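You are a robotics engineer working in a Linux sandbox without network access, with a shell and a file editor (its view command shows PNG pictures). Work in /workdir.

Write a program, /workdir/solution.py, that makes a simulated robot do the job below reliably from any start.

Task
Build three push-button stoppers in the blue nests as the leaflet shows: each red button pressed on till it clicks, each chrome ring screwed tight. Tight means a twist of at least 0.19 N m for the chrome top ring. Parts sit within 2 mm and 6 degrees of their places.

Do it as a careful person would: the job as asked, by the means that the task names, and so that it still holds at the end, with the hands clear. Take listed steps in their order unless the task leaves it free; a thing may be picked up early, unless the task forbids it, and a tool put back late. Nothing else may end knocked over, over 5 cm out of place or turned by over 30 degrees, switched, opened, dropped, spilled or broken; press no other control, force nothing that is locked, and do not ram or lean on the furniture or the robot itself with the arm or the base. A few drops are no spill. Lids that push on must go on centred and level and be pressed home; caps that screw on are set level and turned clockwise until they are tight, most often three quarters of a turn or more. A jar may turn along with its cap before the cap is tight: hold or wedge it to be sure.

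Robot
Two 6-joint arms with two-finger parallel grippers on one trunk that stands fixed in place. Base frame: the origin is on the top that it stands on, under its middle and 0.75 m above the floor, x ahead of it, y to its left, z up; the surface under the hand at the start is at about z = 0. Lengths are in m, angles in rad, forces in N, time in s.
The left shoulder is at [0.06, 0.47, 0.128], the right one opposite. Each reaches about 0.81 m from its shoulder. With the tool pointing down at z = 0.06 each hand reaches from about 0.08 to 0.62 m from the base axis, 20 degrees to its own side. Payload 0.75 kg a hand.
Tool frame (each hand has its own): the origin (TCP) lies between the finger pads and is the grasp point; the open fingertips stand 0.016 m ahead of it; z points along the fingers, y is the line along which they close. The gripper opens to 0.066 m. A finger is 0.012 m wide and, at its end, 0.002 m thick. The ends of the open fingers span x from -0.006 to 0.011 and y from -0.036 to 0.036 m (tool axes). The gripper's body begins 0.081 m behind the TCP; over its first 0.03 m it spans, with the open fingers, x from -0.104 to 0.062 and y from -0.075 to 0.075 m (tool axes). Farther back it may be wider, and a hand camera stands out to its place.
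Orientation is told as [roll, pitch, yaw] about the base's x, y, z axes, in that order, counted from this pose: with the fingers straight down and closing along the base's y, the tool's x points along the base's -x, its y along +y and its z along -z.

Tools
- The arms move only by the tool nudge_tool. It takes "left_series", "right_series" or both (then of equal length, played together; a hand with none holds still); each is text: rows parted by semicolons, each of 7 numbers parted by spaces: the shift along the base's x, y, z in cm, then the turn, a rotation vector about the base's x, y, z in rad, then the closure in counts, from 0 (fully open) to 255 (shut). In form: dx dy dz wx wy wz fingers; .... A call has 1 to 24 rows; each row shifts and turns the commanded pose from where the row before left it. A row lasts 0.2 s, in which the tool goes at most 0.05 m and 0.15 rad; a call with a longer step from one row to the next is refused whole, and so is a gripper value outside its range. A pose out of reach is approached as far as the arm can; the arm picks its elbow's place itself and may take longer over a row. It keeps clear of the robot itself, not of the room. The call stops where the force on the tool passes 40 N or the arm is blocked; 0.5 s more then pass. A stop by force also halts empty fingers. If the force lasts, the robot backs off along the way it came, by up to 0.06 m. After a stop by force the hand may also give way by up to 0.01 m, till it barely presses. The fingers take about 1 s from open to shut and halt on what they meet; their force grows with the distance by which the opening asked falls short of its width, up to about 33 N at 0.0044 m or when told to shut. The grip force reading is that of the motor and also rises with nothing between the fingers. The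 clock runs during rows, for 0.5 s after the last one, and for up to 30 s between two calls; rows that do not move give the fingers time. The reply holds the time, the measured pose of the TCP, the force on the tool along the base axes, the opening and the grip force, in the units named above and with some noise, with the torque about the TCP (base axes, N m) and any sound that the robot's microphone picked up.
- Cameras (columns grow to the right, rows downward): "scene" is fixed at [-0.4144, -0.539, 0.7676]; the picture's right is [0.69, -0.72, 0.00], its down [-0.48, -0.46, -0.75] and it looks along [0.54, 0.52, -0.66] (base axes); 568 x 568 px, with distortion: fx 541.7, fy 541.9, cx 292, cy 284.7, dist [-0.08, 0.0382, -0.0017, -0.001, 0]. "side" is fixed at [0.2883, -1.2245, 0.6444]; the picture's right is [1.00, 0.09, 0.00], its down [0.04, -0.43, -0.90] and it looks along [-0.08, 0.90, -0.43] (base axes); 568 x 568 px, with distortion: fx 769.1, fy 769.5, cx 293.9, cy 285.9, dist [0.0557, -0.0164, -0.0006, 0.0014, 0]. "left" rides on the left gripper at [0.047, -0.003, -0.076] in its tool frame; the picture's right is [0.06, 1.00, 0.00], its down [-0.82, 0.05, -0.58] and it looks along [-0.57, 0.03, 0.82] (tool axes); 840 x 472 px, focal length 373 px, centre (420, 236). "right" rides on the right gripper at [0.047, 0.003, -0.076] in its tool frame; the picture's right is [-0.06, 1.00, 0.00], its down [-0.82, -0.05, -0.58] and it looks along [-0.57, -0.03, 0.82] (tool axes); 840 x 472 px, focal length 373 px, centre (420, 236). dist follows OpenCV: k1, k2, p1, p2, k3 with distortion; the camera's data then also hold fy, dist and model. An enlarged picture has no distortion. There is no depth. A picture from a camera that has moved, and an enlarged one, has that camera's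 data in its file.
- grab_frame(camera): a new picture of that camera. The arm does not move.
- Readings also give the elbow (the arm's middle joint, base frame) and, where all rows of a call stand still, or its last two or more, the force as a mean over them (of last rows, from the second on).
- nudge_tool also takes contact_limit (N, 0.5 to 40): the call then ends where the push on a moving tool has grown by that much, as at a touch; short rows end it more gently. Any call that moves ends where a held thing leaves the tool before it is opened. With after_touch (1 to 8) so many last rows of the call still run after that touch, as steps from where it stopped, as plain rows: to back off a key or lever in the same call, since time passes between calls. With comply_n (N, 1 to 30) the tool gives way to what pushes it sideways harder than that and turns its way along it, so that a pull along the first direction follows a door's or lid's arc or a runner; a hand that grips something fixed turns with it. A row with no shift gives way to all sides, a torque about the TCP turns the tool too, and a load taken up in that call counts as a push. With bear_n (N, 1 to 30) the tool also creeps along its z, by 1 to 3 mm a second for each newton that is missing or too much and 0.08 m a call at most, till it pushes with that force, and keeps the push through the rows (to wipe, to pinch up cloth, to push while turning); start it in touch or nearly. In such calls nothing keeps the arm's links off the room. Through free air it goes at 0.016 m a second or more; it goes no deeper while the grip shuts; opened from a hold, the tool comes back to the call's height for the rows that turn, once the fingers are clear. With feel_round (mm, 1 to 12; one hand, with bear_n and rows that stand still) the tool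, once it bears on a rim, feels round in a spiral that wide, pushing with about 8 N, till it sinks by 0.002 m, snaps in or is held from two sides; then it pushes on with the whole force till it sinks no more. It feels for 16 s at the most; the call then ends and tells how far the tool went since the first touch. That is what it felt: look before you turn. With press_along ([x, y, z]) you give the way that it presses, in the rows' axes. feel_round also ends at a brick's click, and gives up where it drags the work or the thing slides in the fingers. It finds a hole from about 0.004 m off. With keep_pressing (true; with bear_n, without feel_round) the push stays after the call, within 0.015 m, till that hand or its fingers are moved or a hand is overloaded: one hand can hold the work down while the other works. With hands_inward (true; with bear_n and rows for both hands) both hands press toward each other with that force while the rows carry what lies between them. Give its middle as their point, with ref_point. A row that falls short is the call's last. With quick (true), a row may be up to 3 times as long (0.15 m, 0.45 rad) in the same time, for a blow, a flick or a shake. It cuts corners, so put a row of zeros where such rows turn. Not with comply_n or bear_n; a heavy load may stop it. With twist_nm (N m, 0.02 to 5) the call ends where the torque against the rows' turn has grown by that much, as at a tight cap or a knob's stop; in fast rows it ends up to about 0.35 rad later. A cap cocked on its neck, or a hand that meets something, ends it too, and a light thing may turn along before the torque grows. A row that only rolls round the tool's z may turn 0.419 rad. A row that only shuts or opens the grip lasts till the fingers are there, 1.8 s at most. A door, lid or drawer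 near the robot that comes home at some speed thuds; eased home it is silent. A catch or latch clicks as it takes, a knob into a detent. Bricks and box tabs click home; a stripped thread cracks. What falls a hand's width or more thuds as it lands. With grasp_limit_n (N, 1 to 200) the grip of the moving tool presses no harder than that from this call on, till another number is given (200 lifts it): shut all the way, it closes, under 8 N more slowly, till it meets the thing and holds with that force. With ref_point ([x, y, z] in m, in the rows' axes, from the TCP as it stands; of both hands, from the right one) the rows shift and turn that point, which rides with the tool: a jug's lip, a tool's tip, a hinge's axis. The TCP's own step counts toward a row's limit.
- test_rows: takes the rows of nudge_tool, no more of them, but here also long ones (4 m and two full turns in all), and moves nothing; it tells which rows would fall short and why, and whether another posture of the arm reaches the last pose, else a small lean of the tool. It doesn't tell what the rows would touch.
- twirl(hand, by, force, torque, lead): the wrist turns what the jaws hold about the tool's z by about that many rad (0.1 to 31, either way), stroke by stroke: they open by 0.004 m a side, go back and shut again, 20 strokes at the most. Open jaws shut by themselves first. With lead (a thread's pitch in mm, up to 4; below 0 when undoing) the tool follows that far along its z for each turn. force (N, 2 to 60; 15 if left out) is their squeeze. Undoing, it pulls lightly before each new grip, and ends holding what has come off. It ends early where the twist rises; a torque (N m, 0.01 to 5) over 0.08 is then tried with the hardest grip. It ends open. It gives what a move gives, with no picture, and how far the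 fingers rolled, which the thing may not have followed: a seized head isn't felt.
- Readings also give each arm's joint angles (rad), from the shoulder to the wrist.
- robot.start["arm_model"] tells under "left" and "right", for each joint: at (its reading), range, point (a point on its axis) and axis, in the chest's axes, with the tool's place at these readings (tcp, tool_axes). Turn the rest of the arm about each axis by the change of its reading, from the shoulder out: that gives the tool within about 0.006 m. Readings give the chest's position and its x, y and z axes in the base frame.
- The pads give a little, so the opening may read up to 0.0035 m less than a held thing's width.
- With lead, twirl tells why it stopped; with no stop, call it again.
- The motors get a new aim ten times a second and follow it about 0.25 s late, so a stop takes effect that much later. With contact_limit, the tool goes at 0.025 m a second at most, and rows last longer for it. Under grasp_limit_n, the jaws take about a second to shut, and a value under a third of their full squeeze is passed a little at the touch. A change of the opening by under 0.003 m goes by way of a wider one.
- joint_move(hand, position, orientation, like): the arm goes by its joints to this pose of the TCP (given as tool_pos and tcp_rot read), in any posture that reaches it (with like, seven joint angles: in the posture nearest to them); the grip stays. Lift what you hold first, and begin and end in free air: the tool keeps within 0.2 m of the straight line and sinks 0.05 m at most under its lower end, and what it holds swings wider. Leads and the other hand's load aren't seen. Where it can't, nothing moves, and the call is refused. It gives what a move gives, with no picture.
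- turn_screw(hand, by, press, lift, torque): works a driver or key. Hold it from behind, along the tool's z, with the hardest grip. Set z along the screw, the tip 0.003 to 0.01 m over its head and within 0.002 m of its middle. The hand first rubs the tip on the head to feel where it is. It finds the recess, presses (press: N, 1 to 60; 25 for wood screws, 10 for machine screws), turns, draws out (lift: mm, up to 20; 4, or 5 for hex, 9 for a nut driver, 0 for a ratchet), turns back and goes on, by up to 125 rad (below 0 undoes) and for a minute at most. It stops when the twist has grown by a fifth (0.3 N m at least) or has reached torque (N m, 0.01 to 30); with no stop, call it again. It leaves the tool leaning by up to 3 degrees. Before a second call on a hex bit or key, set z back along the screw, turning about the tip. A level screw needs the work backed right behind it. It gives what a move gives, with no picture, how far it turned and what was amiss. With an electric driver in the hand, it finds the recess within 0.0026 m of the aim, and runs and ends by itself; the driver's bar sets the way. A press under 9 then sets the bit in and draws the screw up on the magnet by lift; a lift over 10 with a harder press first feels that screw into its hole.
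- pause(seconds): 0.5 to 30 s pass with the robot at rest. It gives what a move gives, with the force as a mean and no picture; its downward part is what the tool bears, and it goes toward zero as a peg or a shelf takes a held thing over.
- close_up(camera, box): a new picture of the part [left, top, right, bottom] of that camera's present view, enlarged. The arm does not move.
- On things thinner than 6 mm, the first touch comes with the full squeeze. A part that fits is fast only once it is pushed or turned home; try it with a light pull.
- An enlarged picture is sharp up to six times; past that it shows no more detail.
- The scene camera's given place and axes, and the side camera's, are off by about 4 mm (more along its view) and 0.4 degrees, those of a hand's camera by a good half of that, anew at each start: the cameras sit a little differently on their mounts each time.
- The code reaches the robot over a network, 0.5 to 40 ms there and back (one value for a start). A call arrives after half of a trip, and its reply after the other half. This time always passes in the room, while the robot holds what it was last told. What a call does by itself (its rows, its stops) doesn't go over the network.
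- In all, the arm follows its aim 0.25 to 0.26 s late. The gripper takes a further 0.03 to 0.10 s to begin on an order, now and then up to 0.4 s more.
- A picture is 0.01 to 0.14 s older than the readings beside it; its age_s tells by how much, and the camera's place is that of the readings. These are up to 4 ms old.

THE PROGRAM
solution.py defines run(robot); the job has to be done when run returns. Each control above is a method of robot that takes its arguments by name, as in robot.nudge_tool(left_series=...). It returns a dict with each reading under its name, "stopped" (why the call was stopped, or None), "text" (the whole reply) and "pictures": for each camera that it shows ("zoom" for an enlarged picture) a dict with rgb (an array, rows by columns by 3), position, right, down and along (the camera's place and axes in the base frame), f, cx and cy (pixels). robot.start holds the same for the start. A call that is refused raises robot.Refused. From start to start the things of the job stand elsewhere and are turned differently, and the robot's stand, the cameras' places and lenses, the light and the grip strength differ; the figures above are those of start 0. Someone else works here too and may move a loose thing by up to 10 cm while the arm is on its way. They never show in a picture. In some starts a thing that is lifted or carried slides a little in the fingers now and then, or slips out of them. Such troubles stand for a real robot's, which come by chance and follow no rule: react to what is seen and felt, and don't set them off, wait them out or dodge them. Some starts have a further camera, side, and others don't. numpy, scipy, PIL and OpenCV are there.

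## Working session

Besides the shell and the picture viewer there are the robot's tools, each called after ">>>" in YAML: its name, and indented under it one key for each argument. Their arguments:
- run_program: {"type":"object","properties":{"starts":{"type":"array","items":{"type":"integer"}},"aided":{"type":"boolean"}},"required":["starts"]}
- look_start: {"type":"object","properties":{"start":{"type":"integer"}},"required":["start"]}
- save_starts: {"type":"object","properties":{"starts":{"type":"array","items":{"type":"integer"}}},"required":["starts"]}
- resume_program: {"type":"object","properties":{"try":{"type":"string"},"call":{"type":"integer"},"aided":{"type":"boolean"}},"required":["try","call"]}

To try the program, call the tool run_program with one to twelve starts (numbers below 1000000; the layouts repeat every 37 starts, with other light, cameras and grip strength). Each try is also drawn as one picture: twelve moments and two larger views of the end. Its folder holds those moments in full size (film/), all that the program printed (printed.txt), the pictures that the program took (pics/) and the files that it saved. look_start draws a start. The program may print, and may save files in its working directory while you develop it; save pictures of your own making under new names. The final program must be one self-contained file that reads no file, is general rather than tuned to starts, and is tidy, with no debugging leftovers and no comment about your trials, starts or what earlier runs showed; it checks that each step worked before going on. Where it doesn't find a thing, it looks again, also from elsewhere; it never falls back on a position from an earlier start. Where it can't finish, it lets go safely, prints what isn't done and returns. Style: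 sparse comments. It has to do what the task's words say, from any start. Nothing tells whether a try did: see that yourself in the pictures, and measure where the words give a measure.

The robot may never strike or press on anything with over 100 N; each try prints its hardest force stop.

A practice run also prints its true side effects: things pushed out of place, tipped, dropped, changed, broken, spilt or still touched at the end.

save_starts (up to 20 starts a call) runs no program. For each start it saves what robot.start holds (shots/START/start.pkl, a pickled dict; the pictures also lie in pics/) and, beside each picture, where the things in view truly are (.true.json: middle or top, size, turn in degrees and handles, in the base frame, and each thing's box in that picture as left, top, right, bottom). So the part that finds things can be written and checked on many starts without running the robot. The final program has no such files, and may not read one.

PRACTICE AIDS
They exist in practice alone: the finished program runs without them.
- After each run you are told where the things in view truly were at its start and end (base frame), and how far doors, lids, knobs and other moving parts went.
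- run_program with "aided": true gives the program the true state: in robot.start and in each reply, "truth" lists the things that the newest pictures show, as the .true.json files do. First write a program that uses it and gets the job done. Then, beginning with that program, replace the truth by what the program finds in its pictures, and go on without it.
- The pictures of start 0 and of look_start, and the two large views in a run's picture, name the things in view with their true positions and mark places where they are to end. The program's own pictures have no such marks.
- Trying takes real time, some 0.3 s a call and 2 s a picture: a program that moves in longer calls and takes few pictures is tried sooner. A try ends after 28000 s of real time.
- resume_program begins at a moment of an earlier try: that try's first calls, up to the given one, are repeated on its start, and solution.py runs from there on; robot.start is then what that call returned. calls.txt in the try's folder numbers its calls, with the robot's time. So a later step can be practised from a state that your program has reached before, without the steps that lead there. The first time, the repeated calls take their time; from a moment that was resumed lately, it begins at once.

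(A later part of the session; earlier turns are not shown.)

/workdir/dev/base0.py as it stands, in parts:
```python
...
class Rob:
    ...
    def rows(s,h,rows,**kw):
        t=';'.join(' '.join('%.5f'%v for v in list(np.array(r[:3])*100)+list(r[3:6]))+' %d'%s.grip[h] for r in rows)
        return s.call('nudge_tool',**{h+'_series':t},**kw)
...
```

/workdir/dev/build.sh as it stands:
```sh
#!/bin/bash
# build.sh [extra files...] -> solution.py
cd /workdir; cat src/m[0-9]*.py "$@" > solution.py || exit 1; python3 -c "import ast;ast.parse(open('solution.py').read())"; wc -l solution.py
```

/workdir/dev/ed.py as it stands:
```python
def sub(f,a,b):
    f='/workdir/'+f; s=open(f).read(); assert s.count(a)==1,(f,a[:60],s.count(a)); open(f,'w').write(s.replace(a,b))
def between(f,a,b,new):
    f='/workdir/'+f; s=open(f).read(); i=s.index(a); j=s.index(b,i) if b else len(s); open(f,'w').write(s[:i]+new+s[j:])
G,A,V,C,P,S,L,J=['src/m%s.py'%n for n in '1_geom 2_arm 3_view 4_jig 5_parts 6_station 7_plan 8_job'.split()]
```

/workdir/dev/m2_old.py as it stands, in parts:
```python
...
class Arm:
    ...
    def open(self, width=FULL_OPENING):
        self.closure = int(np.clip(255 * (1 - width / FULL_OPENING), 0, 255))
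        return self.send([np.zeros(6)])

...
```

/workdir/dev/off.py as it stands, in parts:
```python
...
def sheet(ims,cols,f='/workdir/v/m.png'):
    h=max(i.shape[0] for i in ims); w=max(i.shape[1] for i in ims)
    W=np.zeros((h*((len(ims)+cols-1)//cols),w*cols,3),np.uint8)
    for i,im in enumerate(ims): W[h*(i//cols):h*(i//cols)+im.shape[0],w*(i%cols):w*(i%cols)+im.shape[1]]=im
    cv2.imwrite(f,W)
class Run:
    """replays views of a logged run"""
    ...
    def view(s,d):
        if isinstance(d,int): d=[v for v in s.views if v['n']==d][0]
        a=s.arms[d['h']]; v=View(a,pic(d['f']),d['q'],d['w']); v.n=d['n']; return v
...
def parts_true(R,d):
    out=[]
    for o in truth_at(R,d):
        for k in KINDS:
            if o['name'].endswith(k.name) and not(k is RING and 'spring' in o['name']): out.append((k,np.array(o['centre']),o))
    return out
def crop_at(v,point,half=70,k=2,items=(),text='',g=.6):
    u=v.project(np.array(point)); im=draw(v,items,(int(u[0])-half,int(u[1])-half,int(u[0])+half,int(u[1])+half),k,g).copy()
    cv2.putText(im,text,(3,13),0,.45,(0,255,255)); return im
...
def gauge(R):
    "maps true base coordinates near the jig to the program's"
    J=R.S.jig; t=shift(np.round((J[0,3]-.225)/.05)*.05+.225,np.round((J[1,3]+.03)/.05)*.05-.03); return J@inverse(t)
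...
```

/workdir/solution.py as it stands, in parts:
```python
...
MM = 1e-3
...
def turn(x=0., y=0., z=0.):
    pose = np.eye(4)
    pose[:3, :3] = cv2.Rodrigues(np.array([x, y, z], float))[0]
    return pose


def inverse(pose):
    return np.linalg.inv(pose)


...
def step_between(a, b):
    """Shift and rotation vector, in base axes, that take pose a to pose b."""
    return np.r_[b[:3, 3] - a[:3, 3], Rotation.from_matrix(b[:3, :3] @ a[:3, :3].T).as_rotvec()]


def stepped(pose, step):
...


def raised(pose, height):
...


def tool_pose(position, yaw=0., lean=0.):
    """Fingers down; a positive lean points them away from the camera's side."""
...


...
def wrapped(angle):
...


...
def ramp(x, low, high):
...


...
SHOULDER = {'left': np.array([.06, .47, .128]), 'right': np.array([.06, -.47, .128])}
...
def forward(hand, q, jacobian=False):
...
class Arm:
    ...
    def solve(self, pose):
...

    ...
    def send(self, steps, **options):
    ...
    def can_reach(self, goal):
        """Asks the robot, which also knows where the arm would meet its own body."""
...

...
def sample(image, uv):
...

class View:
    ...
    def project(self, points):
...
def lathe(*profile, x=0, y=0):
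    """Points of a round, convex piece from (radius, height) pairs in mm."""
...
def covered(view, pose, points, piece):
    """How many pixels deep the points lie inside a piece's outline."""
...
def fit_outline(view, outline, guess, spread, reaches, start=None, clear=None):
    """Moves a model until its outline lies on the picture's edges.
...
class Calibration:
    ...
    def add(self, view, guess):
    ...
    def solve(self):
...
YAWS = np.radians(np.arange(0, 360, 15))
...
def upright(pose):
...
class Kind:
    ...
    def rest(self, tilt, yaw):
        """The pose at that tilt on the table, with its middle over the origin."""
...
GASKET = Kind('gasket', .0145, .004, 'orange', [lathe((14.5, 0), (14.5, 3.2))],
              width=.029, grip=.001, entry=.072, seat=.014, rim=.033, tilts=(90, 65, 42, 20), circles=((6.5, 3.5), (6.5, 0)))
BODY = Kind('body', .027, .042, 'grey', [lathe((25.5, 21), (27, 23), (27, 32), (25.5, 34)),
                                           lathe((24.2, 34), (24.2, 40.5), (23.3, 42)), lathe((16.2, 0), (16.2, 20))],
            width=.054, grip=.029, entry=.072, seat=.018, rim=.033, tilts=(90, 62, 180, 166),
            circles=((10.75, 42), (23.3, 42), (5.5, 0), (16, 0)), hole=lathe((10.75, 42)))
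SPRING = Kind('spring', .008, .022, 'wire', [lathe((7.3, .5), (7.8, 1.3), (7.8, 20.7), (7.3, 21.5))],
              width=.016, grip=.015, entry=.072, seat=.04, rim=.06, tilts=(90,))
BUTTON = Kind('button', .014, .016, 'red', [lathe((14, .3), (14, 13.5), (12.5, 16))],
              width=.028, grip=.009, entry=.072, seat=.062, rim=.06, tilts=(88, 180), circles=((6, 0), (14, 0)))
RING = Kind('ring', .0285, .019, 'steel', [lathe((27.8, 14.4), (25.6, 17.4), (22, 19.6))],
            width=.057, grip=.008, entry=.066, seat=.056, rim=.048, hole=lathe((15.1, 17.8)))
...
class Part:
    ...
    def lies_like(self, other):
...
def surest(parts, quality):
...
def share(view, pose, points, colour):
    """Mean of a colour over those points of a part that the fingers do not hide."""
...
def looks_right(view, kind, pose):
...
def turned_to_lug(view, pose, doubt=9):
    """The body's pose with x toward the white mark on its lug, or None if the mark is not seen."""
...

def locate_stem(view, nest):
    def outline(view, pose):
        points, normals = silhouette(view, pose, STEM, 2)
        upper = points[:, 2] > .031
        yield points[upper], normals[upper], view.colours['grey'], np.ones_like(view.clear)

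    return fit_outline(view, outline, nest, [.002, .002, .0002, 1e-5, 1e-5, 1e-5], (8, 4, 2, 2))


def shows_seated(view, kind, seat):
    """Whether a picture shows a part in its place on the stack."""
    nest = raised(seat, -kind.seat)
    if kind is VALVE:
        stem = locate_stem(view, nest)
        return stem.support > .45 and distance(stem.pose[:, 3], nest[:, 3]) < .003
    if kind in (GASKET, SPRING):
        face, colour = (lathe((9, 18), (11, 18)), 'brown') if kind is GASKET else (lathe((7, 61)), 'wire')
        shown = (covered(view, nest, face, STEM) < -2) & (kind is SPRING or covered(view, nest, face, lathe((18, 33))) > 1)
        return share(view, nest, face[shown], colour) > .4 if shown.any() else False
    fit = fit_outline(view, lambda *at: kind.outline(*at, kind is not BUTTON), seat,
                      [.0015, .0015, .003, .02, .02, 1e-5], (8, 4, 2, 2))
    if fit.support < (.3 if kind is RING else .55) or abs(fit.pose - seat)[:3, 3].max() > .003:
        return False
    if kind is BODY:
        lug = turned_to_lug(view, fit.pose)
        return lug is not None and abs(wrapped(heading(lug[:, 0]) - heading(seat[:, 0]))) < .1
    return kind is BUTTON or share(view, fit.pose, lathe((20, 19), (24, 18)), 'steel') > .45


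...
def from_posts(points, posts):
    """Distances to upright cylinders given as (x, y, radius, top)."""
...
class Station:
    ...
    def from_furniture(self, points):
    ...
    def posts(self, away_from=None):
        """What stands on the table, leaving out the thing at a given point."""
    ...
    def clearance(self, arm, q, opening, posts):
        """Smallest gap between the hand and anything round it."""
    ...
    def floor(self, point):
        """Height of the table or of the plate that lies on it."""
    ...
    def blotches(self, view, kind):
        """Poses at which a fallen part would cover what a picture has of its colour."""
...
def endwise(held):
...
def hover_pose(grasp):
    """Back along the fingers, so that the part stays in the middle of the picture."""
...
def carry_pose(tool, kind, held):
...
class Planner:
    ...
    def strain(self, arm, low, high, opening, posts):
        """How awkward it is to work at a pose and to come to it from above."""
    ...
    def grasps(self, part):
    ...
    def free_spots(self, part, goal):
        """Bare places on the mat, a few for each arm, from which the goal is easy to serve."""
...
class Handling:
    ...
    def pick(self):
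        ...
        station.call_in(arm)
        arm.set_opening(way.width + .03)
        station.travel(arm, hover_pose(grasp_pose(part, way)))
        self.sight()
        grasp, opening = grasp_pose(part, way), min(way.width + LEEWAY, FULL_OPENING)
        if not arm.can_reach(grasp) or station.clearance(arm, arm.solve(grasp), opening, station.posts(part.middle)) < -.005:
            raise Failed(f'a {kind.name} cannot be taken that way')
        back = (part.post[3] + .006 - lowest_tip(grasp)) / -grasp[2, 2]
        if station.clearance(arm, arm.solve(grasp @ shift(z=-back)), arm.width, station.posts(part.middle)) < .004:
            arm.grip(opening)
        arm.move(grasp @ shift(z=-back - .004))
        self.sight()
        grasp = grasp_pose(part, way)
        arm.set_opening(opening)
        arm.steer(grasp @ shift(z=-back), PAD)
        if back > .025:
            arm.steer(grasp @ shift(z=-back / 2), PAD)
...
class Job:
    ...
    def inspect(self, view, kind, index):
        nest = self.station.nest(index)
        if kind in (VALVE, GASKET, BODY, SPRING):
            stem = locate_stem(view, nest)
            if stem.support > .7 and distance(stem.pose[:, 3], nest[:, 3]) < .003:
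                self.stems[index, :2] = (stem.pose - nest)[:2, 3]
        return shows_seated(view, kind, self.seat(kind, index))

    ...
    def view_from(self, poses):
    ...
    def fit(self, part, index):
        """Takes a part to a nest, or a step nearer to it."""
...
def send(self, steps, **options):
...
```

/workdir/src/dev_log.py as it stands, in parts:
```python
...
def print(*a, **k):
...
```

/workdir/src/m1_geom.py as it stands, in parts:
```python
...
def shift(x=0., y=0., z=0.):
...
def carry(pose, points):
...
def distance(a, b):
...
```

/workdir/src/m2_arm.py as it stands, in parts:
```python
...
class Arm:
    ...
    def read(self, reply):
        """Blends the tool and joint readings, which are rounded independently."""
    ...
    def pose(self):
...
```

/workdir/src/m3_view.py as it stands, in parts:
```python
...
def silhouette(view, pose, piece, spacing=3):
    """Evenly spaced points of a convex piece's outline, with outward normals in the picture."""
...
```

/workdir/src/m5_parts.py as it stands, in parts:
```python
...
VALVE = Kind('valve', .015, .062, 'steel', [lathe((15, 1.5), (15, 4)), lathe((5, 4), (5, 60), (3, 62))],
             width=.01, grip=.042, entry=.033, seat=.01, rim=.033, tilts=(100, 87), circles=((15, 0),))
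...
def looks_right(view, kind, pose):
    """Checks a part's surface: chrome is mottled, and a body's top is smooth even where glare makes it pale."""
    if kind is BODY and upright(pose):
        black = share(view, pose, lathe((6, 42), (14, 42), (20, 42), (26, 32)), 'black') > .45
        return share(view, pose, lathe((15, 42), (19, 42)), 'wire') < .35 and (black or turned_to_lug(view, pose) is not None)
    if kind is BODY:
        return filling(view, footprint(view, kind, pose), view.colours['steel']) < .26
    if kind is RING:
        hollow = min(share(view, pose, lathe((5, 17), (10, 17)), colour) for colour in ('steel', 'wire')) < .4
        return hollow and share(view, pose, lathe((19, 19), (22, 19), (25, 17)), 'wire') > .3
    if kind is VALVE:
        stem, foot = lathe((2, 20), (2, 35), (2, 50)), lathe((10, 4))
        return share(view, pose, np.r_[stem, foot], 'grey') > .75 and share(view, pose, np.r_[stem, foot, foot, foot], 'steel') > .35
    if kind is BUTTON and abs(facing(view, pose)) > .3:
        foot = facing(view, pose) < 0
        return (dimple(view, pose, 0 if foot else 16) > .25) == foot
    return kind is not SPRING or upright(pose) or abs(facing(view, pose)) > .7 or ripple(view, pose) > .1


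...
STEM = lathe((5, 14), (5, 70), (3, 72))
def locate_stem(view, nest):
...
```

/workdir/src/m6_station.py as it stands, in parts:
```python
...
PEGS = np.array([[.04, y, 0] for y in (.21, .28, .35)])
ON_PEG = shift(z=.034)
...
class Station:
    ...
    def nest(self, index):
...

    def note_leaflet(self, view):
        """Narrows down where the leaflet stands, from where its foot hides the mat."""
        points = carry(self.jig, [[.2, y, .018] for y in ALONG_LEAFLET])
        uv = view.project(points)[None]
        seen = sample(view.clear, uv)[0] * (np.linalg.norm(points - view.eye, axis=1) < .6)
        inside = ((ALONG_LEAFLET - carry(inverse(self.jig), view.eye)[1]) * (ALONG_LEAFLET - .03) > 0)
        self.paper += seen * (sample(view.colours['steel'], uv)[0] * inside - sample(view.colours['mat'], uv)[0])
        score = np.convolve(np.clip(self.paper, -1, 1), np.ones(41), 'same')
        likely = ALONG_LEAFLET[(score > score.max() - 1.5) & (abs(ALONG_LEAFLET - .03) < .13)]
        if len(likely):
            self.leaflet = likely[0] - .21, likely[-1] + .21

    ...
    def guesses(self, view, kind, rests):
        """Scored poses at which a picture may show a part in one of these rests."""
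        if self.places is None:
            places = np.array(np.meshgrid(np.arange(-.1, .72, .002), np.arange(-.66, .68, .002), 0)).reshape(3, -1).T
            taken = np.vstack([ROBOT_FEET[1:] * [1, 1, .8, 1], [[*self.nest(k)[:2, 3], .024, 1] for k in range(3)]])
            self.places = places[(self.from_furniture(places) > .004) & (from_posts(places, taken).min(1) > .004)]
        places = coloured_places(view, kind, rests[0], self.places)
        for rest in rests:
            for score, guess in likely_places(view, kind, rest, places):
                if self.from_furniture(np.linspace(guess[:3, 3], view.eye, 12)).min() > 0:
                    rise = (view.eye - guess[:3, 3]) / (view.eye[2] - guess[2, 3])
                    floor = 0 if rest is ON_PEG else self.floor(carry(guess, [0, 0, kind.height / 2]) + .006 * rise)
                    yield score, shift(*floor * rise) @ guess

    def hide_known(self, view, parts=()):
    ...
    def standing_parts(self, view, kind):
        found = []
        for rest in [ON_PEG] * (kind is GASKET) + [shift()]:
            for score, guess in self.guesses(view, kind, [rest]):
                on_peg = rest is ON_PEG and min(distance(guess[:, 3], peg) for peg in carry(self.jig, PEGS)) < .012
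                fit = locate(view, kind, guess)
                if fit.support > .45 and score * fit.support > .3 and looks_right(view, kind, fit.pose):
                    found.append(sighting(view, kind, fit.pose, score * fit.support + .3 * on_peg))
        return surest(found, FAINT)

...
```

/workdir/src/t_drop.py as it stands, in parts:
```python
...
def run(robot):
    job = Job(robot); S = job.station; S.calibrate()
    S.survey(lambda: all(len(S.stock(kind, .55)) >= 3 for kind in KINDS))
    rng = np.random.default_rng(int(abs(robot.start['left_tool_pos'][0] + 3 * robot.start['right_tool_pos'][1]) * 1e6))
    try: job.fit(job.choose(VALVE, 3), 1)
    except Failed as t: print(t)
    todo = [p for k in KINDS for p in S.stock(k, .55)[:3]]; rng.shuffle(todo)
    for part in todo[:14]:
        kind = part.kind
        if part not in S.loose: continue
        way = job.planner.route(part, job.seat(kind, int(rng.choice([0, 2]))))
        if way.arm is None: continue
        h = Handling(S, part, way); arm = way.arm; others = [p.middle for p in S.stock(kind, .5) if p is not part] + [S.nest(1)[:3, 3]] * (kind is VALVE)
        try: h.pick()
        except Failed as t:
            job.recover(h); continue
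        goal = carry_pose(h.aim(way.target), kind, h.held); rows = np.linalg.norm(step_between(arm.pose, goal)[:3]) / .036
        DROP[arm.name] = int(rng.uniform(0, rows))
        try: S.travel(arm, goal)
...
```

View /workdir/v/m.png

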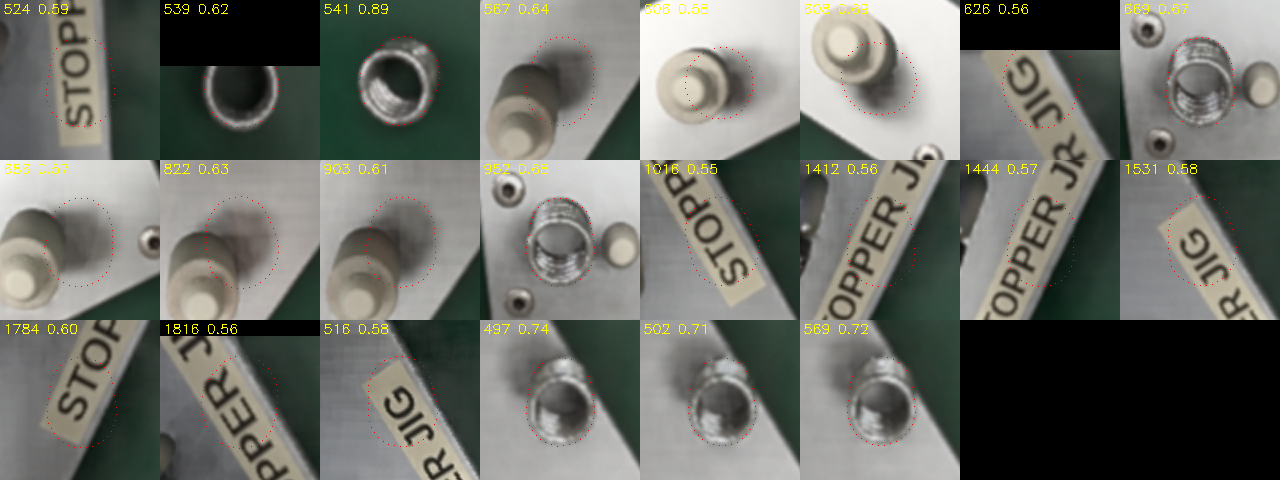

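```bash
cd /workdir; cat > /tmp/e13.py <<'E'
exec(open('/workdir/dev/ed.py').read())
sub(S,'''                    yield score, shift(*floor * rise) @ guess
''','''                    if rest is ON_PEG or self.from_pegs(guess[:3, 3] + floor * rise) > .014:
                        yield score, shift(*floor * rise) @ guess
''')
sub(S,'''                on_peg = rest is ON_PEG and min(distance(guess[:, 3], peg) for peg in carry(self.jig, PEGS)) < .012
''','''                on_peg = rest is ON_PEG and self.from_pegs(guess[:, 3]) < .012
''')
sub(S,'''    def note_leaflet(self, view):''','''    def from_pegs(self, point):
        return min(distance(point, peg) for peg in carry(self.jig, PEGS))

    def note_leaflet(self, view):''')
E
python3 /tmp/e13.py; cat > dev/k14.py <<'E'
exec(open('/workdir/dev/off.py').read())
ims=[]; rows=[]
for r in sorted(glob.glob('/workdir/runs/02*')+glob.glob('/workdir/runs/018*')):
    R=Run(os.path.basename(r)); G=gauge(R)
    for d in R.views:
        t=d['tags'].get('inspect>')
        if t and t['kind']=='valve':
            v=R.view(d); nest=R.S.nest(t['index']); f=locate_stem(v,nest)
            true=any(k is VALVE and distance(carry(G,c),nest[:,3])<.005 and o.get('tilt',0)<8 for k,c,o in parts_true(R,d))
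            rows.append((R.name,d['n'],t['ok'],true,round(f.support,2),round(distance(f.pose[:,3],nest[:,3])*1e3,1)))
            if f.support<.75 or not true: ims.append(crop_at(v,carry(nest,[0,0,.04]),110,1,[(lambda v,p:[(*silhouette(v,p,STEM,2),0,0)],f.pose,(0,0,255))],f"{R.name[1:3]}_{R.name[9:]} {d['n']} {f.support:.2f} {true}",1))
print(np.percentile([x[4]*100 for x in rows if x[3]],[0,1,2,5,10,50])); print([x for x in rows if not x[3] or x[4]<.75])
sheet(ims[:30],6)
E
python3 dev/k14.py
```

```text
[39.  42.8 54.  75.  86.  98. ]
[('020_start13', 81, np.False_, False, np.float64(0.14), np.float64(1.3)), ('020_start13', 271, np.True_, True, np.float64(0.69), np.float64(0.5)), ('020_start18', 116, np.False_, False, np.float64(0.25), np.float64(1.8)), ('020_start2', 83, np.False_, False, np.float64(0.24), np.float64(1.8)), ('020_start6', 81, np.False_, False, np.float64(0.18), np.float64(2.2)), ('020_start6', 84, np.False_, False, np.float64(0.17), np.float64(1.4)), ('021_start39', 76, np.False_, False, np.float64(0.22), np.float64(1.3)), ('021_start39', 78, np.False_, False, np.float64(0.24), np.float64(1.2)), ('021_start39', 80, np.False_, False, np.float64(0.17), np.float64(1.1)), ('021_start39', 83, np.False_, False, np.float64(0.12), np.float64(0.5)), ('021_start39', 85, np.False_, False, np.float64(0.12), np.float64(1.6)), ('021_start39', 87, np.False_, False, np.float64(0.21), np.float64(1.8)), ('021_start43', 78, np.False_, False, np.float64(0.21), np.float64(1.7)), ('021_start43', 80, np.False_, False, np.float64(0.27), np.float64(2.3)), ('021_start43', 82, np.False_, False, np.float64(0.12), np.float64(1.1)), ('021_start43', 85, np.False_, False, np.float64(0.19), np.float64(0.4)), ('021_start43', 87, np.False_, False, np.float64(0.13), np.float64(1.4)), ('021_start43',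 89, np.False_, False, np.float64(0.23), np.float64(0.6)), ('021_start45', 163, np.True_, True, np.float64(0.73), np.float64(0.4)), ('022_start82', 151, np.False_, True, np.float64(0.44), np.float64(1.4)), ('022_start87', 167, np.False_, True, np.float64(0.73), np.float64(1.3)), ('022_start90', 174, np.True_, True, np.float64(0.53), np.float64(2.4)), ('022_start92', 223, np.False_, True, np.float64(0.41), np.float64(1.1)), ('023_start113', 164, np.True_, True, np.float64(0.58), np.float64(1.4)), ('023_start116', 84, np.False_, False, np.float64(0.22), np.float64(0.9)), ('023_start116', 86, np.False_, False, np.float64(0.12), np.float64(1.6)), ('023_start116', 88, np.False_, False, np.float64(0.17), np.float64(2.6)), ('023_start116', 91, np.False_, False, np.float64(0.13), np.float64(0.4)), ('023_start116', 93, np.False_, False, np.float64(0.15), np.float64(1.6)), ('023_start116', 95, np.False_, False, np.float64(0.25), np.float64(1.6)), ('023_start117', 142, np.False_, False, np.float64(0.24), np.float64(1.6)), ('023_start117', 144, np.False_, False, np.float64(0.12), np.float64(1.7)), ('023_start117', 146, np.False_, False, np.float64(0.27), np.float64(0.9)), ('023_start119', 165, np.False_, True, np.float64(0.39), np.float64(2.0)), ('023_start121', 200, np.True_, False, np.float64(0.6), np.float64(1.2))]
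```

View /workdir/v/m.png

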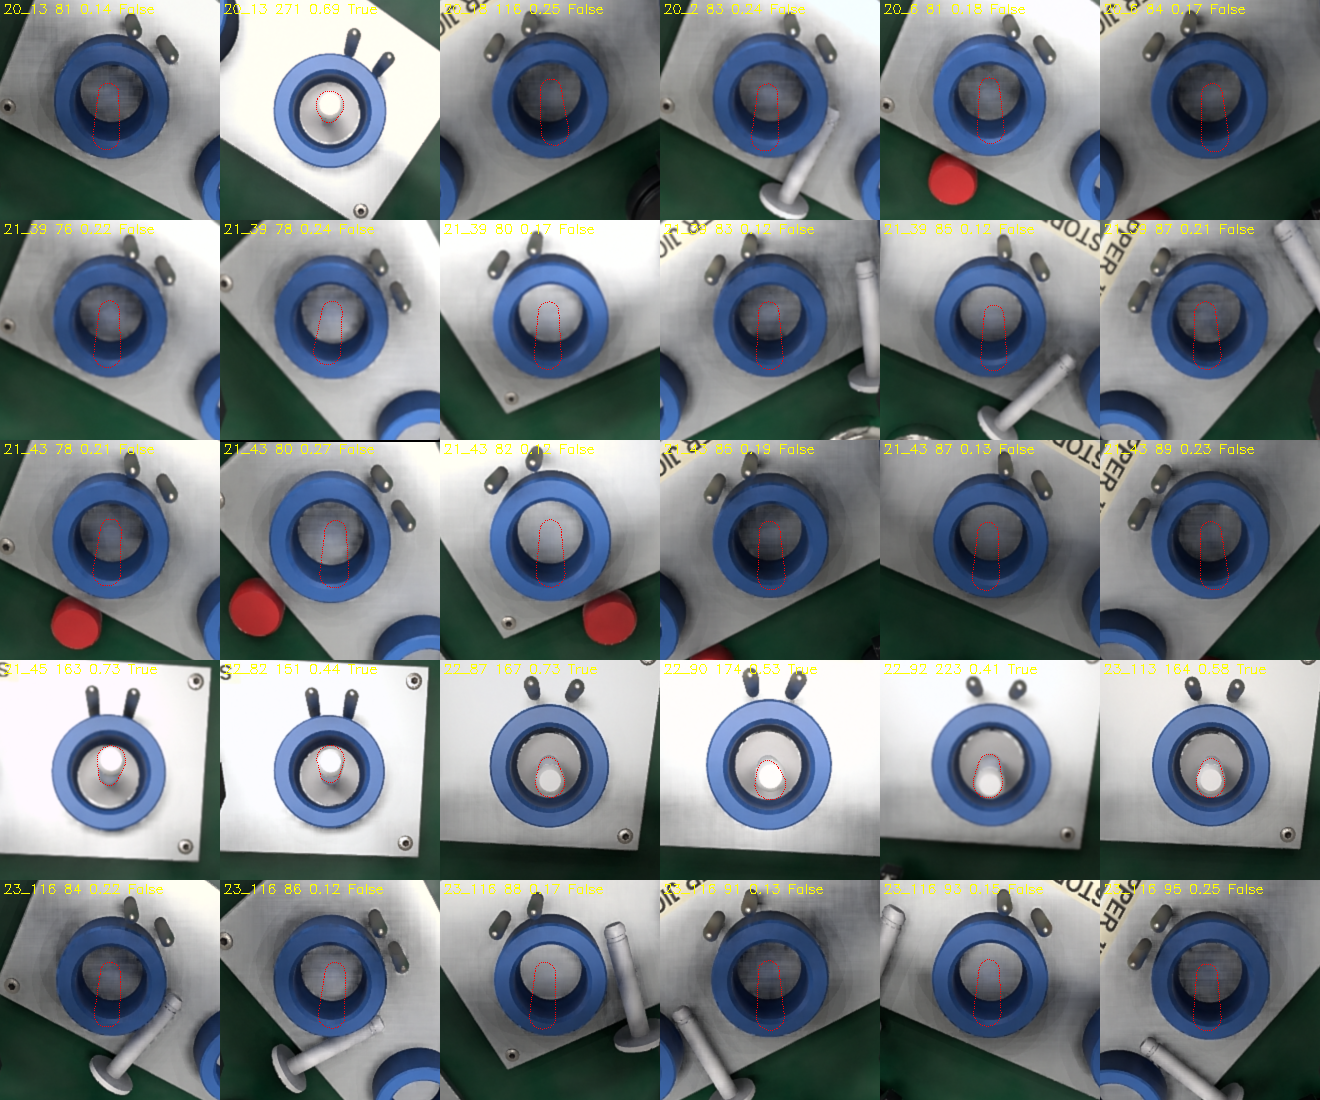

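```bash
cd /workdir; cat > /tmp/e14.py <<'E'
exec(open('/workdir/dev/ed.py').read())
sub(P,'''def locate_stem(view, nest):
    def outline''','''def stem_offset(view, nest):
    """How far off a nest's middle the valve stem stands, or None if no stem is seen there."""
    def outline''')
sub(P,'''    return fit_outline(view, outline, nest, [.002, .002, .0002, 1e-5, 1e-5, 1e-5], (8, 4, 2, 2))
''','''    fit = fit_outline(view, outline, nest, [.002, .002, .0002, 1e-5, 1e-5, 1e-5], (8, 4, 2, 2))
    offset = (fit.pose - nest)[:3, 3] * [1, 1, 0]
    return offset if fit.support > .7 and np.linalg.norm(offset) < .003 else None
''')
sub(P,'''        stem = locate_stem(view, nest)
        return stem.support > .45 and distance(stem.pose[:, 3], nest[:, 3]) < .003
''','''        return stem_offset(view, nest) is not None
''')
sub(J,'''        nest = self.station.nest(index)
        if kind in (VALVE, GASKET, BODY, SPRING):
            stem = locate_stem(view, nest)
            if stem.support > .7 and distance(stem.pose[:, 3], nest[:, 3]) < .003:
                self.stems[index, :2] = (stem.pose - nest)[:2, 3]
''','''        if kind not in (BUTTON, RING) and (offset := stem_offset(view, self.station.nest(index))) is not None:
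            self.stems[index] = offset
''')
E
python3 /tmp/e14.py; dev/build.sh; awk 'length>120{print FILENAME":"FNR": "length}' src/m*.py | wc -l;  awk 'length>120{print FILENAME":"FNR": "$0}' src/m*.py; cat > dev/unused.py <<'E'
import ast,collections,re
s=open('/workdir/solution.py').read(); t=ast.parse(s)
words=collections.Counter(re.findall(r'[A-Za-z_]\w*',s))
names=set()
for n in ast.walk(t):
    if isinstance(n,(ast.FunctionDef,ast.ClassDef)): names.add(n.name)
    elif isinstance(n,ast.Attribute) and isinstance(n.ctx,ast.Store): names.add(n.attr)
    elif isinstance(n,ast.Name) and isinstance(n.ctx,ast.Store): names.add(n.id)
print('once:',[n for n in names if words[n]<2])
for f in ast.walk(t):
    if isinstance(f,ast.FunctionDef):
        st={n.id for n in ast.walk(f) if isinstance(n,ast.Name) and isinstance(n.ctx,ast.Store)}|{a.arg for a in f.args.args}
        ld={n.id for n in ast.walk(f) if isinstance(n,ast.Name) and isinstance(n.ctx,ast.Load)}
        if st-ld-{'_','self'}: print(f.name,st-ld-{'_','self'})
import builtins
defined=names|{a.arg for n in ast.walk(t) if isinstance(n,ast.arguments) for a in n.args+n.kwonlyargs+[x for x in (n.vararg,n.kwarg) if x]}|set(dir(builtins))|{(a.asname or a.name) for n in ast.walk(t) if isinstance(n,(ast.Import,ast.ImportFrom)) for a in n.names}|{n.name for n in ast.walk(t) if isinstance(n,ast.ExceptHandler)}
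print('undefined',{n.id for n in ast.walk(t) if isinstance(n,ast.Name)}-defined)
E
python3 dev/unused.py
```

```text
1851 solution.py
35
src/m2_arm.py:115:         slack = np.where(abs(target - before) > np.array([1.2, 5, 6, 4, 8, 4]) * 1e-3, np.sign(target - before), self.slack)
src/m3_view.py:61:             'orange': ramp(r - b + .35 * glare, .65, 1.05) * ramp(g - b + .17 * glare, .32, .52) * ramp(r - g, .15, .35)}
src/m3_view.py:113:     return np.array([cv2.pointPolygonTest(polygon, (u, v), True) for u, v in view.project(carry(pose, points)).tolist()])
src/m3_view.py:167:             pose = stepped(pose, np.linalg.solve(information + prior, weighted @ miss - prior @ step_between(guess, pose)))
src/m4_jig.py:26:         corners = (np.array([[8.3, 0, 16], [-1, 0, 16], [-6.5, 0, -8.3]]) * MM + [0, view.opening / 2, 0]) * [1, side, 1]
src/m4_jig.py:90:         self.sightings.append((view.arm, view.q, inverse(view.pose) @ fit.pose, np.linalg.inv(np.linalg.cholesky(doubt))))
src/m4_jig.py:91:         tips = fit_outline(view, fingertip_outline, view.tool, [.004] * 3 + [1e-5] * 3, (26, 14, 8, 4, 2, 2), clear=np.ones_like(view.clear))
src/m4_jig.py:106:             camera = shift(*own[arm][12:]) @ forward(arm.name, q + own[arm][:6]) @ stepped(arm.stated_mount, own[arm][6:12])
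src/m5_parts.py:71:         circles = [lathe((radius, z)) for radius, z in self.circles if (eye - z * MM) * np.sign(z * MM - self.height / 2) > .03]
src/m5_parts.py:88:               width=.029, grip=.001, entry=.072, seat=.014, rim=.033, tilts=(90, 65, 42, 20), circles=((6.5, 3.5), (6.5, 0)))
src/m5_parts.py:222:     light = np.log(sample(view.image, view.project(raised(pose, .007)[:3, 3] + along[:, None] * pose[:3, 2])[None])[0, :, 0] + 8)
src/m5_parts.py:242:         return share(view, pose, lathe((15, 42), (19, 42)), 'wire') < .35 and (black or turned_to_lug(view, pose) is not None)
src/m5_parts.py:250:         return share(view, pose, np.r_[stem, foot], 'grey') > .75 and share(view, pose, np.r_[stem, foot, foot, foot], 'steel') > .35
src/m5_parts.py:345:         shown = (covered(view, nest, face, STEM) < -2) & (kind is SPRING or covered(view, nest, face, lathe((18, 33))) > 1)
src/m6_station.py:65:         leaflet = np.maximum(from_box(local, [.19, self.leaflet[0], 0], [1, self.leaflet[1], .265]), .868 * (.19 - x) + .497 * z)
src/m6_station.py:130:             gaps = [1] if self.jig is None else [self.clearance(arm, q, arm.width, self.posts()) for q in [arm.q] + path]
src/m6_station.py:209:         unseen &= np.min([np.linalg.norm(self.cells[:, :2] - point[:2], axis=1) for point in SHOULDER.values()], 0) < .66
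src/m6_station.py:290:             yield from fresh + [part for part in surest(self.blotches(view, kind), quality) if looks_right(view, kind, part.pose)]
src/m7_plan.py:57:     held[:3, :3] = turn(*np.cross(held[:3, 2], held[:3, 2] * ([0, 1, 0] if endwise(held) else [1, 0, 1])))[:3, :3] @ held[:3, :3]
src/m7_plan.py:100:         return sum(2 + 4 * (abs(wrapped(old.yaw - way.yaw)) + abs(old.lean - way.lean) < .3) for place, old in self.tried
src/m7_plan.py:101:                    if distance(place, part.middle) < .015 and old.arm is way.arm and abs(wrapped(old.yaw - way.yaw)) < .7)
src/m7_plan.py:107:         kind, leans = part.kind, (0, .25, -.25, .5, -.5) if upright(part.pose) else (0, .4, -.4, .7, -.7, .8, -.8, .9, -.9)
src/m7_plan.py:127:             way.cost += self.strain(way.arm, grasp, [hover_pose(grasp), carry_pose(grasp, part.kind, held)], opening, posts)
src/m7_plan.py:166:         room = np.minimum(from_posts(cells * [1, 1, 0], station.posts(part.middle)).min(1), station.from_furniture(cells) - .04)
src/m7_plan.py:167:         bare = [max(station.floor(cell + .04 * np.array([x, y, 0])) for x in (-1, 0, 1) for y in (-1, 0, 1)) == 0 for cell in cells]
src/m7_plan.py:181:             targets = [shift(*spot) @ kind.rest(tilt, yaw) for spot in spots for yaw in (YAWS[::3] if tilt or kind is BODY else [0])]
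src/m7_plan.py:184:                 way.cost += min((onward.cost for onward, held in self.grasps(Part(kind, way.target)) if held[2, 2] < -.6), default=99)
src/m8_job.py:70:         lug_lost = kind is BODY and upright(part.pose) and not (part.lug_seen and part.pose[:, 0] @ before.pose[:, 0] > .985)
src/m8_job.py:81:         if not arm.can_reach(grasp) or station.clearance(arm, arm.solve(grasp), opening, station.posts(part.middle)) < -.005:
src/m8_job.py:219:         return any(self.inspect(self.view_from([tool_pose(point, side + yaw) for yaw in (0, .3, -.3, .6, -.6)]), kind, index)
src/m8_job.py:230:                 view = self.view_from([tool_pose(hint.middle, yaw, lean) @ shift(z=-.11) for yaw in yaws for lean in (0, .3, -.3)])
src/m8_job.py:265:         arm, pose = self.easiest([tool_pose(point, yaw) for yaw in YAWS], lambda arm, pose: 9 * abs(arm.solve(pose)[5] + 2.5))
src/m8_job.py:279:                 if arm.send([np.r_[0, 0, 0, roll], np.zeros(6), np.zeros(6)], bear_n=2)['stopped'] or arm.q[5] < before + .02:
src/m8_job.py:302:         """The next part of a kind: a fallen one, else the rightmost of the surest, as the nests are filled from the right."""
src/m8_job.py:347:         targets = [shift(*spot) @ rest for spot in self.planner.free_spots(part, arm.pose) for rest in (turn(z=np.pi), as_found)]
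once: ['run']
undefined set()
```

```bash
cd /workdir; cp solution.py /tmp/before.py; cat > /tmp/e15.py <<'E'
exec(open('/workdir/dev/ed.py').read())
sub(A,'''        slack = np.where(abs(target - before) > np.array([1.2, 5, 6, 4, 8, 4]) * 1e-3, np.sign(target - before), self.slack)
''','''        moving = abs(target - before) > np.array([1.2, 5, 6, 4, 8, 4]) * 1e-3
        slack = np.where(moving, np.sign(target - before), self.slack)
''')
sub(V,''''orange': ramp(r - b + .35 * glare, .65, 1.05) * ramp(g - b + .17 * glare, .32, .52) * ramp(r - g, .15, .35)}''',
''''orange': (ramp(r - b + .35 * glare, .65, 1.05) * ramp(g - b + .17 * glare, .32, .52)
                       * ramp(r - g, .15, .35))}''')
sub(V,'''    return np.array([cv2.pointPolygonTest(polygon, (u, v), True) for u, v in view.project(carry(pose, points)).tolist()])
''','''    pixels = view.project(carry(pose, points)).tolist()
    return np.array([cv2.pointPolygonTest(polygon, (u, v), True) for u, v in pixels])
''')
sub(V,'''            pose = stepped(pose, np.linalg.solve(information + prior, weighted @ miss - prior @ step_between(guess, pose)))
''','''            pull = weighted @ miss - prior @ step_between(guess, pose)
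            pose = stepped(pose, np.linalg.solve(information + prior, pull))
''')
sub(C,'''        corners = (np.array([[8.3, 0, 16], [-1, 0, 16], [-6.5, 0, -8.3]]) * MM + [0, view.opening / 2, 0]) * [1, side, 1]
''','''        corners = np.array([[8.3, 0, 16], [-1, 0, 16], [-6.5, 0, -8.3]]) * MM + [0, side * view.opening / 2, 0]
''')
sub(C,'''        self.sightings.append((view.arm, view.q, inverse(view.pose) @ fit.pose, np.linalg.inv(np.linalg.cholesky(doubt))))
        tips = fit_outline(view, fingertip_outline, view.tool, [.004] * 3 + [1e-5] * 3, (26, 14, 8, 4, 2, 2), clear=np.ones_like(view.clear))
''','''        weight = np.linalg.inv(np.linalg.cholesky(doubt))
        self.sightings.append((view.arm, view.q, inverse(view.pose) @ fit.pose, weight))
        tips = fit_outline(view, fingertip_outline, view.tool, [.004] * 3 + [1e-5] * 3, (26, 14, 8, 4, 2, 2),
                           clear=np.ones_like(view.clear))
''')
sub(C,'''            camera = shift(*own[arm][12:]) @ forward(arm.name, q + own[arm][:6]) @ stepped(arm.stated_mount, own[arm][6:12])
''','''            offset, mount, base = np.split(own[arm], [6, 12])
            camera = shift(*base) @ forward(arm.name, q + offset) @ stepped(arm.stated_mount, mount)
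''')
sub(P,'''for radius, z in self.circles if (eye''','''for radius, z in self.circles
                   if (eye''')
sub(P,'''tilts=(90, 65, 42, 20), circles=''','''tilts=(90, 65, 42, 20),
              circles=''')
sub(P,'''    light = np.log(sample(view.image, view.project(raised(pose, .007)[:3, 3] + along[:, None] * pose[:3, 2])[None])[0, :, 0] + 8)
''','''    ridge = raised(pose, .007)[:3, 3] + along[:, None] * pose[:3, 2]
    light = np.log(sample(view.image, view.project(ridge)[None])[0, :, 0] + 8)
''')
sub(P,'''        return share(view, pose, lathe((15, 42), (19, 42)), 'wire') < .35 and (black or turned_to_lug(view, pose) is not None)
''','''        smooth = share(view, pose, lathe((15, 42), (19, 42)), 'wire') < .35
        return smooth and (black or turned_to_lug(view, pose) is not None)
''')
sub(P,'''        stem, foot = lathe((2, 20), (2, 35), (2, 50)), lathe((10, 4))
        return share(view, pose, np.r_[stem, foot], 'grey') > .75 and share(view, pose, np.r_[stem, foot, foot, foot], 'steel') > .35
''','''        stem, foot = lathe((2, 20), (2, 35), (2, 50)), lathe((10, 4))
        pale = share(view, pose, np.r_[stem, foot, foot, foot], 'steel') > .35
        return pale and share(view, pose, np.r_[stem, foot], 'grey') > .75
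''')
sub(P,'''        shown = (covered(view, nest, face, STEM) < -2) & (kind is SPRING or covered(view, nest, face, lathe((18, 33))) > 1)
''','''        shown = covered(view, nest, face, STEM) < -2
        if kind is GASKET:
            shown &= covered(view, nest, face, lathe((18, 33))) > 1
''')
sub(S,'''[1, self.leaflet[1], .265]), .868 * (.19 - x) + .497 * z)''','''[1, self.leaflet[1], .265]),
                             .868 * (.19 - x) + .497 * z)''')
sub(S,'''            gaps = [1] if self.jig is None else [self.clearance(arm, q, arm.width, self.posts()) for q in [arm.q] + path]
''','''            gaps = [1 if self.jig is None else self.clearance(arm, q, arm.width, self.posts()) for q in [arm.q] + path]
''')
sub(S,'''        unseen &= np.min([np.linalg.norm(self.cells[:, :2] - point[:2], axis=1) for point in SHOULDER.values()], 0) < .66
''','''        unseen &= np.min([distance(self.cells.T, point) for point in SHOULDER.values()], axis=0) < .66
''')
sub(S,'''            yield from fresh + [part for part in surest(self.blotches(view, kind), quality) if looks_right(view, kind, part.pose)]
''','''            blotches = surest(self.blotches(view, kind), quality)
            yield from fresh + [part for part in blotches if looks_right(view, kind, part.pose)]
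''')
sub(L,'''    held[:3, :3] = turn(*np.cross(held[:3, 2], held[:3, 2] * ([0, 1, 0] if endwise(held) else [1, 0, 1])))[:3, :3] @ held[:3, :3]
''','''    squared = held[:3, 2] * ([0, 1, 0] if endwise(held) else [1, 0, 1])
    held[:3, :3] = turn(*np.cross(held[:3, 2], squared))[:3, :3] @ held[:3, :3]
''')
sub(L,'''        return sum(2 + 4 * (abs(wrapped(old.yaw - way.yaw)) + abs(old.lean - way.lean) < .3) for place, old in self.tried
                   if distance(place, part.middle) < .015 and old.arm is way.arm and abs(wrapped(old.yaw - way.yaw)) < .7)
''','''        gaps = [(abs(wrapped(old.yaw - way.yaw)), abs(old.lean - way.lean)) for place, old in self.tried
                if distance(place, part.middle) < .015 and old.arm is way.arm]
        return sum(2 + 4 * (yaw + lean < .3) for yaw, lean in gaps if yaw < .7)
''')
sub(L,'''        kind, leans = part.kind, (0, .25, -.25, .5, -.5) if upright(part.pose) else (0, .4, -.4, .7, -.7, .8, -.8, .9, -.9)
''','''        kind = part.kind
        leans = (0, .25, -.25, .5, -.5) if upright(part.pose) else (0, .4, -.4, .7, -.7, .8, -.8, .9, -.9)
''')
sub(L,'''            way.cost += self.strain(way.arm, grasp, [hover_pose(grasp), carry_pose(grasp, part.kind, held)], opening, posts)
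''','''            above = [hover_pose(grasp), carry_pose(grasp, part.kind, held)]
            way.cost += self.strain(way.arm, grasp, above, opening, posts)
''')
sub(L,'''        room = np.minimum(from_posts(cells * [1, 1, 0], station.posts(part.middle)).min(1), station.from_furniture(cells) - .04)
        bare = [max(station.floor(cell + .04 * np.array([x, y, 0])) for x in (-1, 0, 1) for y in (-1, 0, 1)) == 0 for cell in cells]
        cells, room = cells[bare & (room > .05) & (cells[:, 0] > .1)], room[bare & (room > .05) & (cells[:, 0] > .1)]
''','''        room = np.minimum(from_posts(cells * [1, 1, 0], station.posts(part.middle)).min(1),
                          station.from_furniture(cells) - .04)
        bare = [not any(station.floor(cell + [x, y, 0]) for x, y in product((-.04, 0, .04), repeat=2))
                for cell in cells]
        free = bare & (room > .05) & (cells[:, 0] > .1)
        cells, room = cells[free], room[free]
''')
sub(L,'''            targets = [shift(*spot) @ kind.rest(tilt, yaw) for spot in spots for yaw in (YAWS[::3] if tilt or kind is BODY else [0])]
''','''            yaws = YAWS[::3] if tilt or kind is BODY else [0]
            targets = [shift(*spot) @ kind.rest(tilt, yaw) for spot in spots for yaw in yaws]
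''')
sub(L,'''                way.cost += min((onward.cost for onward, held in self.grasps(Part(kind, way.target)) if held[2, 2] < -.6), default=99)
''','''                onward = self.grasps(Part(kind, way.target))
                way.cost += min((second.cost for second, held in onward if held[2, 2] < -.6), default=99)
''')
sub(J,'''        lug_lost = kind is BODY and upright(part.pose) and not (part.lug_seen and part.pose[:, 0] @ before.pose[:, 0] > .985)
        if not part.lies_like(before) or lug_lost:
''','''        same_lug = part.lug_seen and part.pose[:, 0] @ before.pose[:, 0] > .985
        if not part.lies_like(before) or kind is BODY and upright(part.pose) and not same_lug:
''')
sub(J,'''        if not arm.can_reach(grasp) or station.clearance(arm, arm.solve(grasp), opening, station.posts(part.middle)) < -.005:
''','''        posts = station.posts(part.middle)
        if not arm.can_reach(grasp) or station.clearance(arm, arm.solve(grasp), opening, posts) < -.005:
''')
sub(J,'''arm.solve(grasp @ shift(z=-back)), arm.width, station.posts(part.middle)) < .004''','''arm.solve(grasp @ shift(z=-back)), arm.width, posts) < .004''')
sub(J,'''        return any(self.inspect(self.view_from([tool_pose(point, side + yaw) for yaw in (0, .3, -.3, .6, -.6)]), kind, index)
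                   for side in (0, 1, -1))
''','''        views = (self.view_from([tool_pose(point, side + yaw) for yaw in (0, .3, -.3, .6, -.6)]) for side in (0, 1, -1))
        return any(self.inspect(view, kind, index) for view in views)
''')
sub(J,'''shift(z=-.11) for yaw in yaws for lean in (0, .3, -.3)])''','''shift(z=-.11)
                                       for yaw in yaws for lean in (0, .3, -.3)])''')
sub(J,'''for yaw in YAWS], lambda arm, pose: 9''','''for yaw in YAWS],
                                 lambda arm, pose: 9''')
sub(J,'''                if arm.send([np.r_[0, 0, 0, roll], np.zeros(6), np.zeros(6)], bear_n=2)['stopped'] or arm.q[5] < before + .02:
''','''                reply = arm.send([np.r_[0, 0, 0, roll], np.zeros(6), np.zeros(6)], bear_n=2)
                if reply['stopped'] or arm.q[5] < before + .02:
''')
sub(J,'''"""The next part of a kind: a fallen one, else the rightmost of the surest, as the nests are filled from the right."""''','''"""The next part of a kind: a fallen one, else the rightmost of the surest, as the nests fill from the right."""''')
sub(J,'''        targets = [shift(*spot) @ rest for spot in self.planner.free_spots(part, arm.pose) for rest in (turn(z=np.pi), as_found)]
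''','''        spots = self.planner.free_spots(part, arm.pose)
        targets = [shift(*spot) @ rest for spot in spots for rest in (turn(z=np.pi), as_found)]
''')
E
python3 /tmp/e15.py; dev/build.sh; awk 'length>120{print FILENAME":"FNR": "$0}' src/m*.py; python3 dev/unused.py; grep -n "start=\|start is\|start," solution.py | head; mkdir -p keep/src_024; cp src/*.py keep/src_024/; dev/build.sh src/dev_log.py
```

```text
1881 solution.py
once: ['run']
undefined set()
210:    def line(self, start, goal, stride):
211:        step = step_between(start, goal)
213:        path = [self.solve(stepped(start, step * (k + 1) / count)) for k in range(count)]
401:def fit_outline(view, outline, guess, spread, reaches, start=None, clear=None):
408:    pose, clear = guess if start is None else start, view.clear if clear is None else clear
1462:    start, end, pushed = carry(arm.pose, point)[2], carry(pose, point)[2], 0
1463:    aims = list(np.linspace(start, end, int(abs(start - end) / stride) + 2)[1:])
1560:            arm.steer(raised(start, height), PAD)
1561:        arm.move(carry_pose(start, kind, self.held), .012)
1957 solution.py
```

```bash
cd /workdir; cat > /tmp/e16.py <<'E'
exec(open('/workdir/dev/ed.py').read())
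sub(V,"reaches, start=None, clear=None):","reaches, clear=None):")
sub(V,"pose, clear = guess if start is None else start, view.clear if clear is None else clear","pose, clear = guess, view.clear if clear is None else clear")
E
python3 /tmp/e16.py; grep -n "fit_outline(" src/m*.py | cut -c1-170; cp src/*.py keep/src_024/; dev/build.sh src/dev_log.py
```

```text
src/m3_view.py:142:def fit_outline(view, outline, guess, spread, reaches, clear=None):
src/m4_jig.py:85:        fit = fit_outline(view, jig_outline, guess, [.03] * 3 + [.12] * 3, (16, 12, 8, 5, 3, 2, 2))
src/m4_jig.py:92:        tips = fit_outline(view, fingertip_outline, view.tool, [.004] * 3 + [1e-5] * 3, (26, 14, 8, 4, 2, 2),
src/m5_parts.py:266:    return fit_outline(view, kind.outline, guess, spread, (round(.003 * scale) + 1, 3, 2))
src/m5_parts.py:281:    return fit_outline(view, kind.edges, guess, spread, (5, 3, 2, 2))
src/m5_parts.py:325:    return fit_outline(view, lambda *at: kind.outline(*at, any_ground), guess, spread, reaches)
src/m5_parts.py:338:    fit = fit_outline(view, outline, nest, [.002, .002, .0002, 1e-5, 1e-5, 1e-5], (8, 4, 2, 2))
src/m5_parts.py:354:    fit = fit_outline(view, lambda *at: kind.outline(*at, kind is not BUTTON), seat,
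1957 solution.py
```

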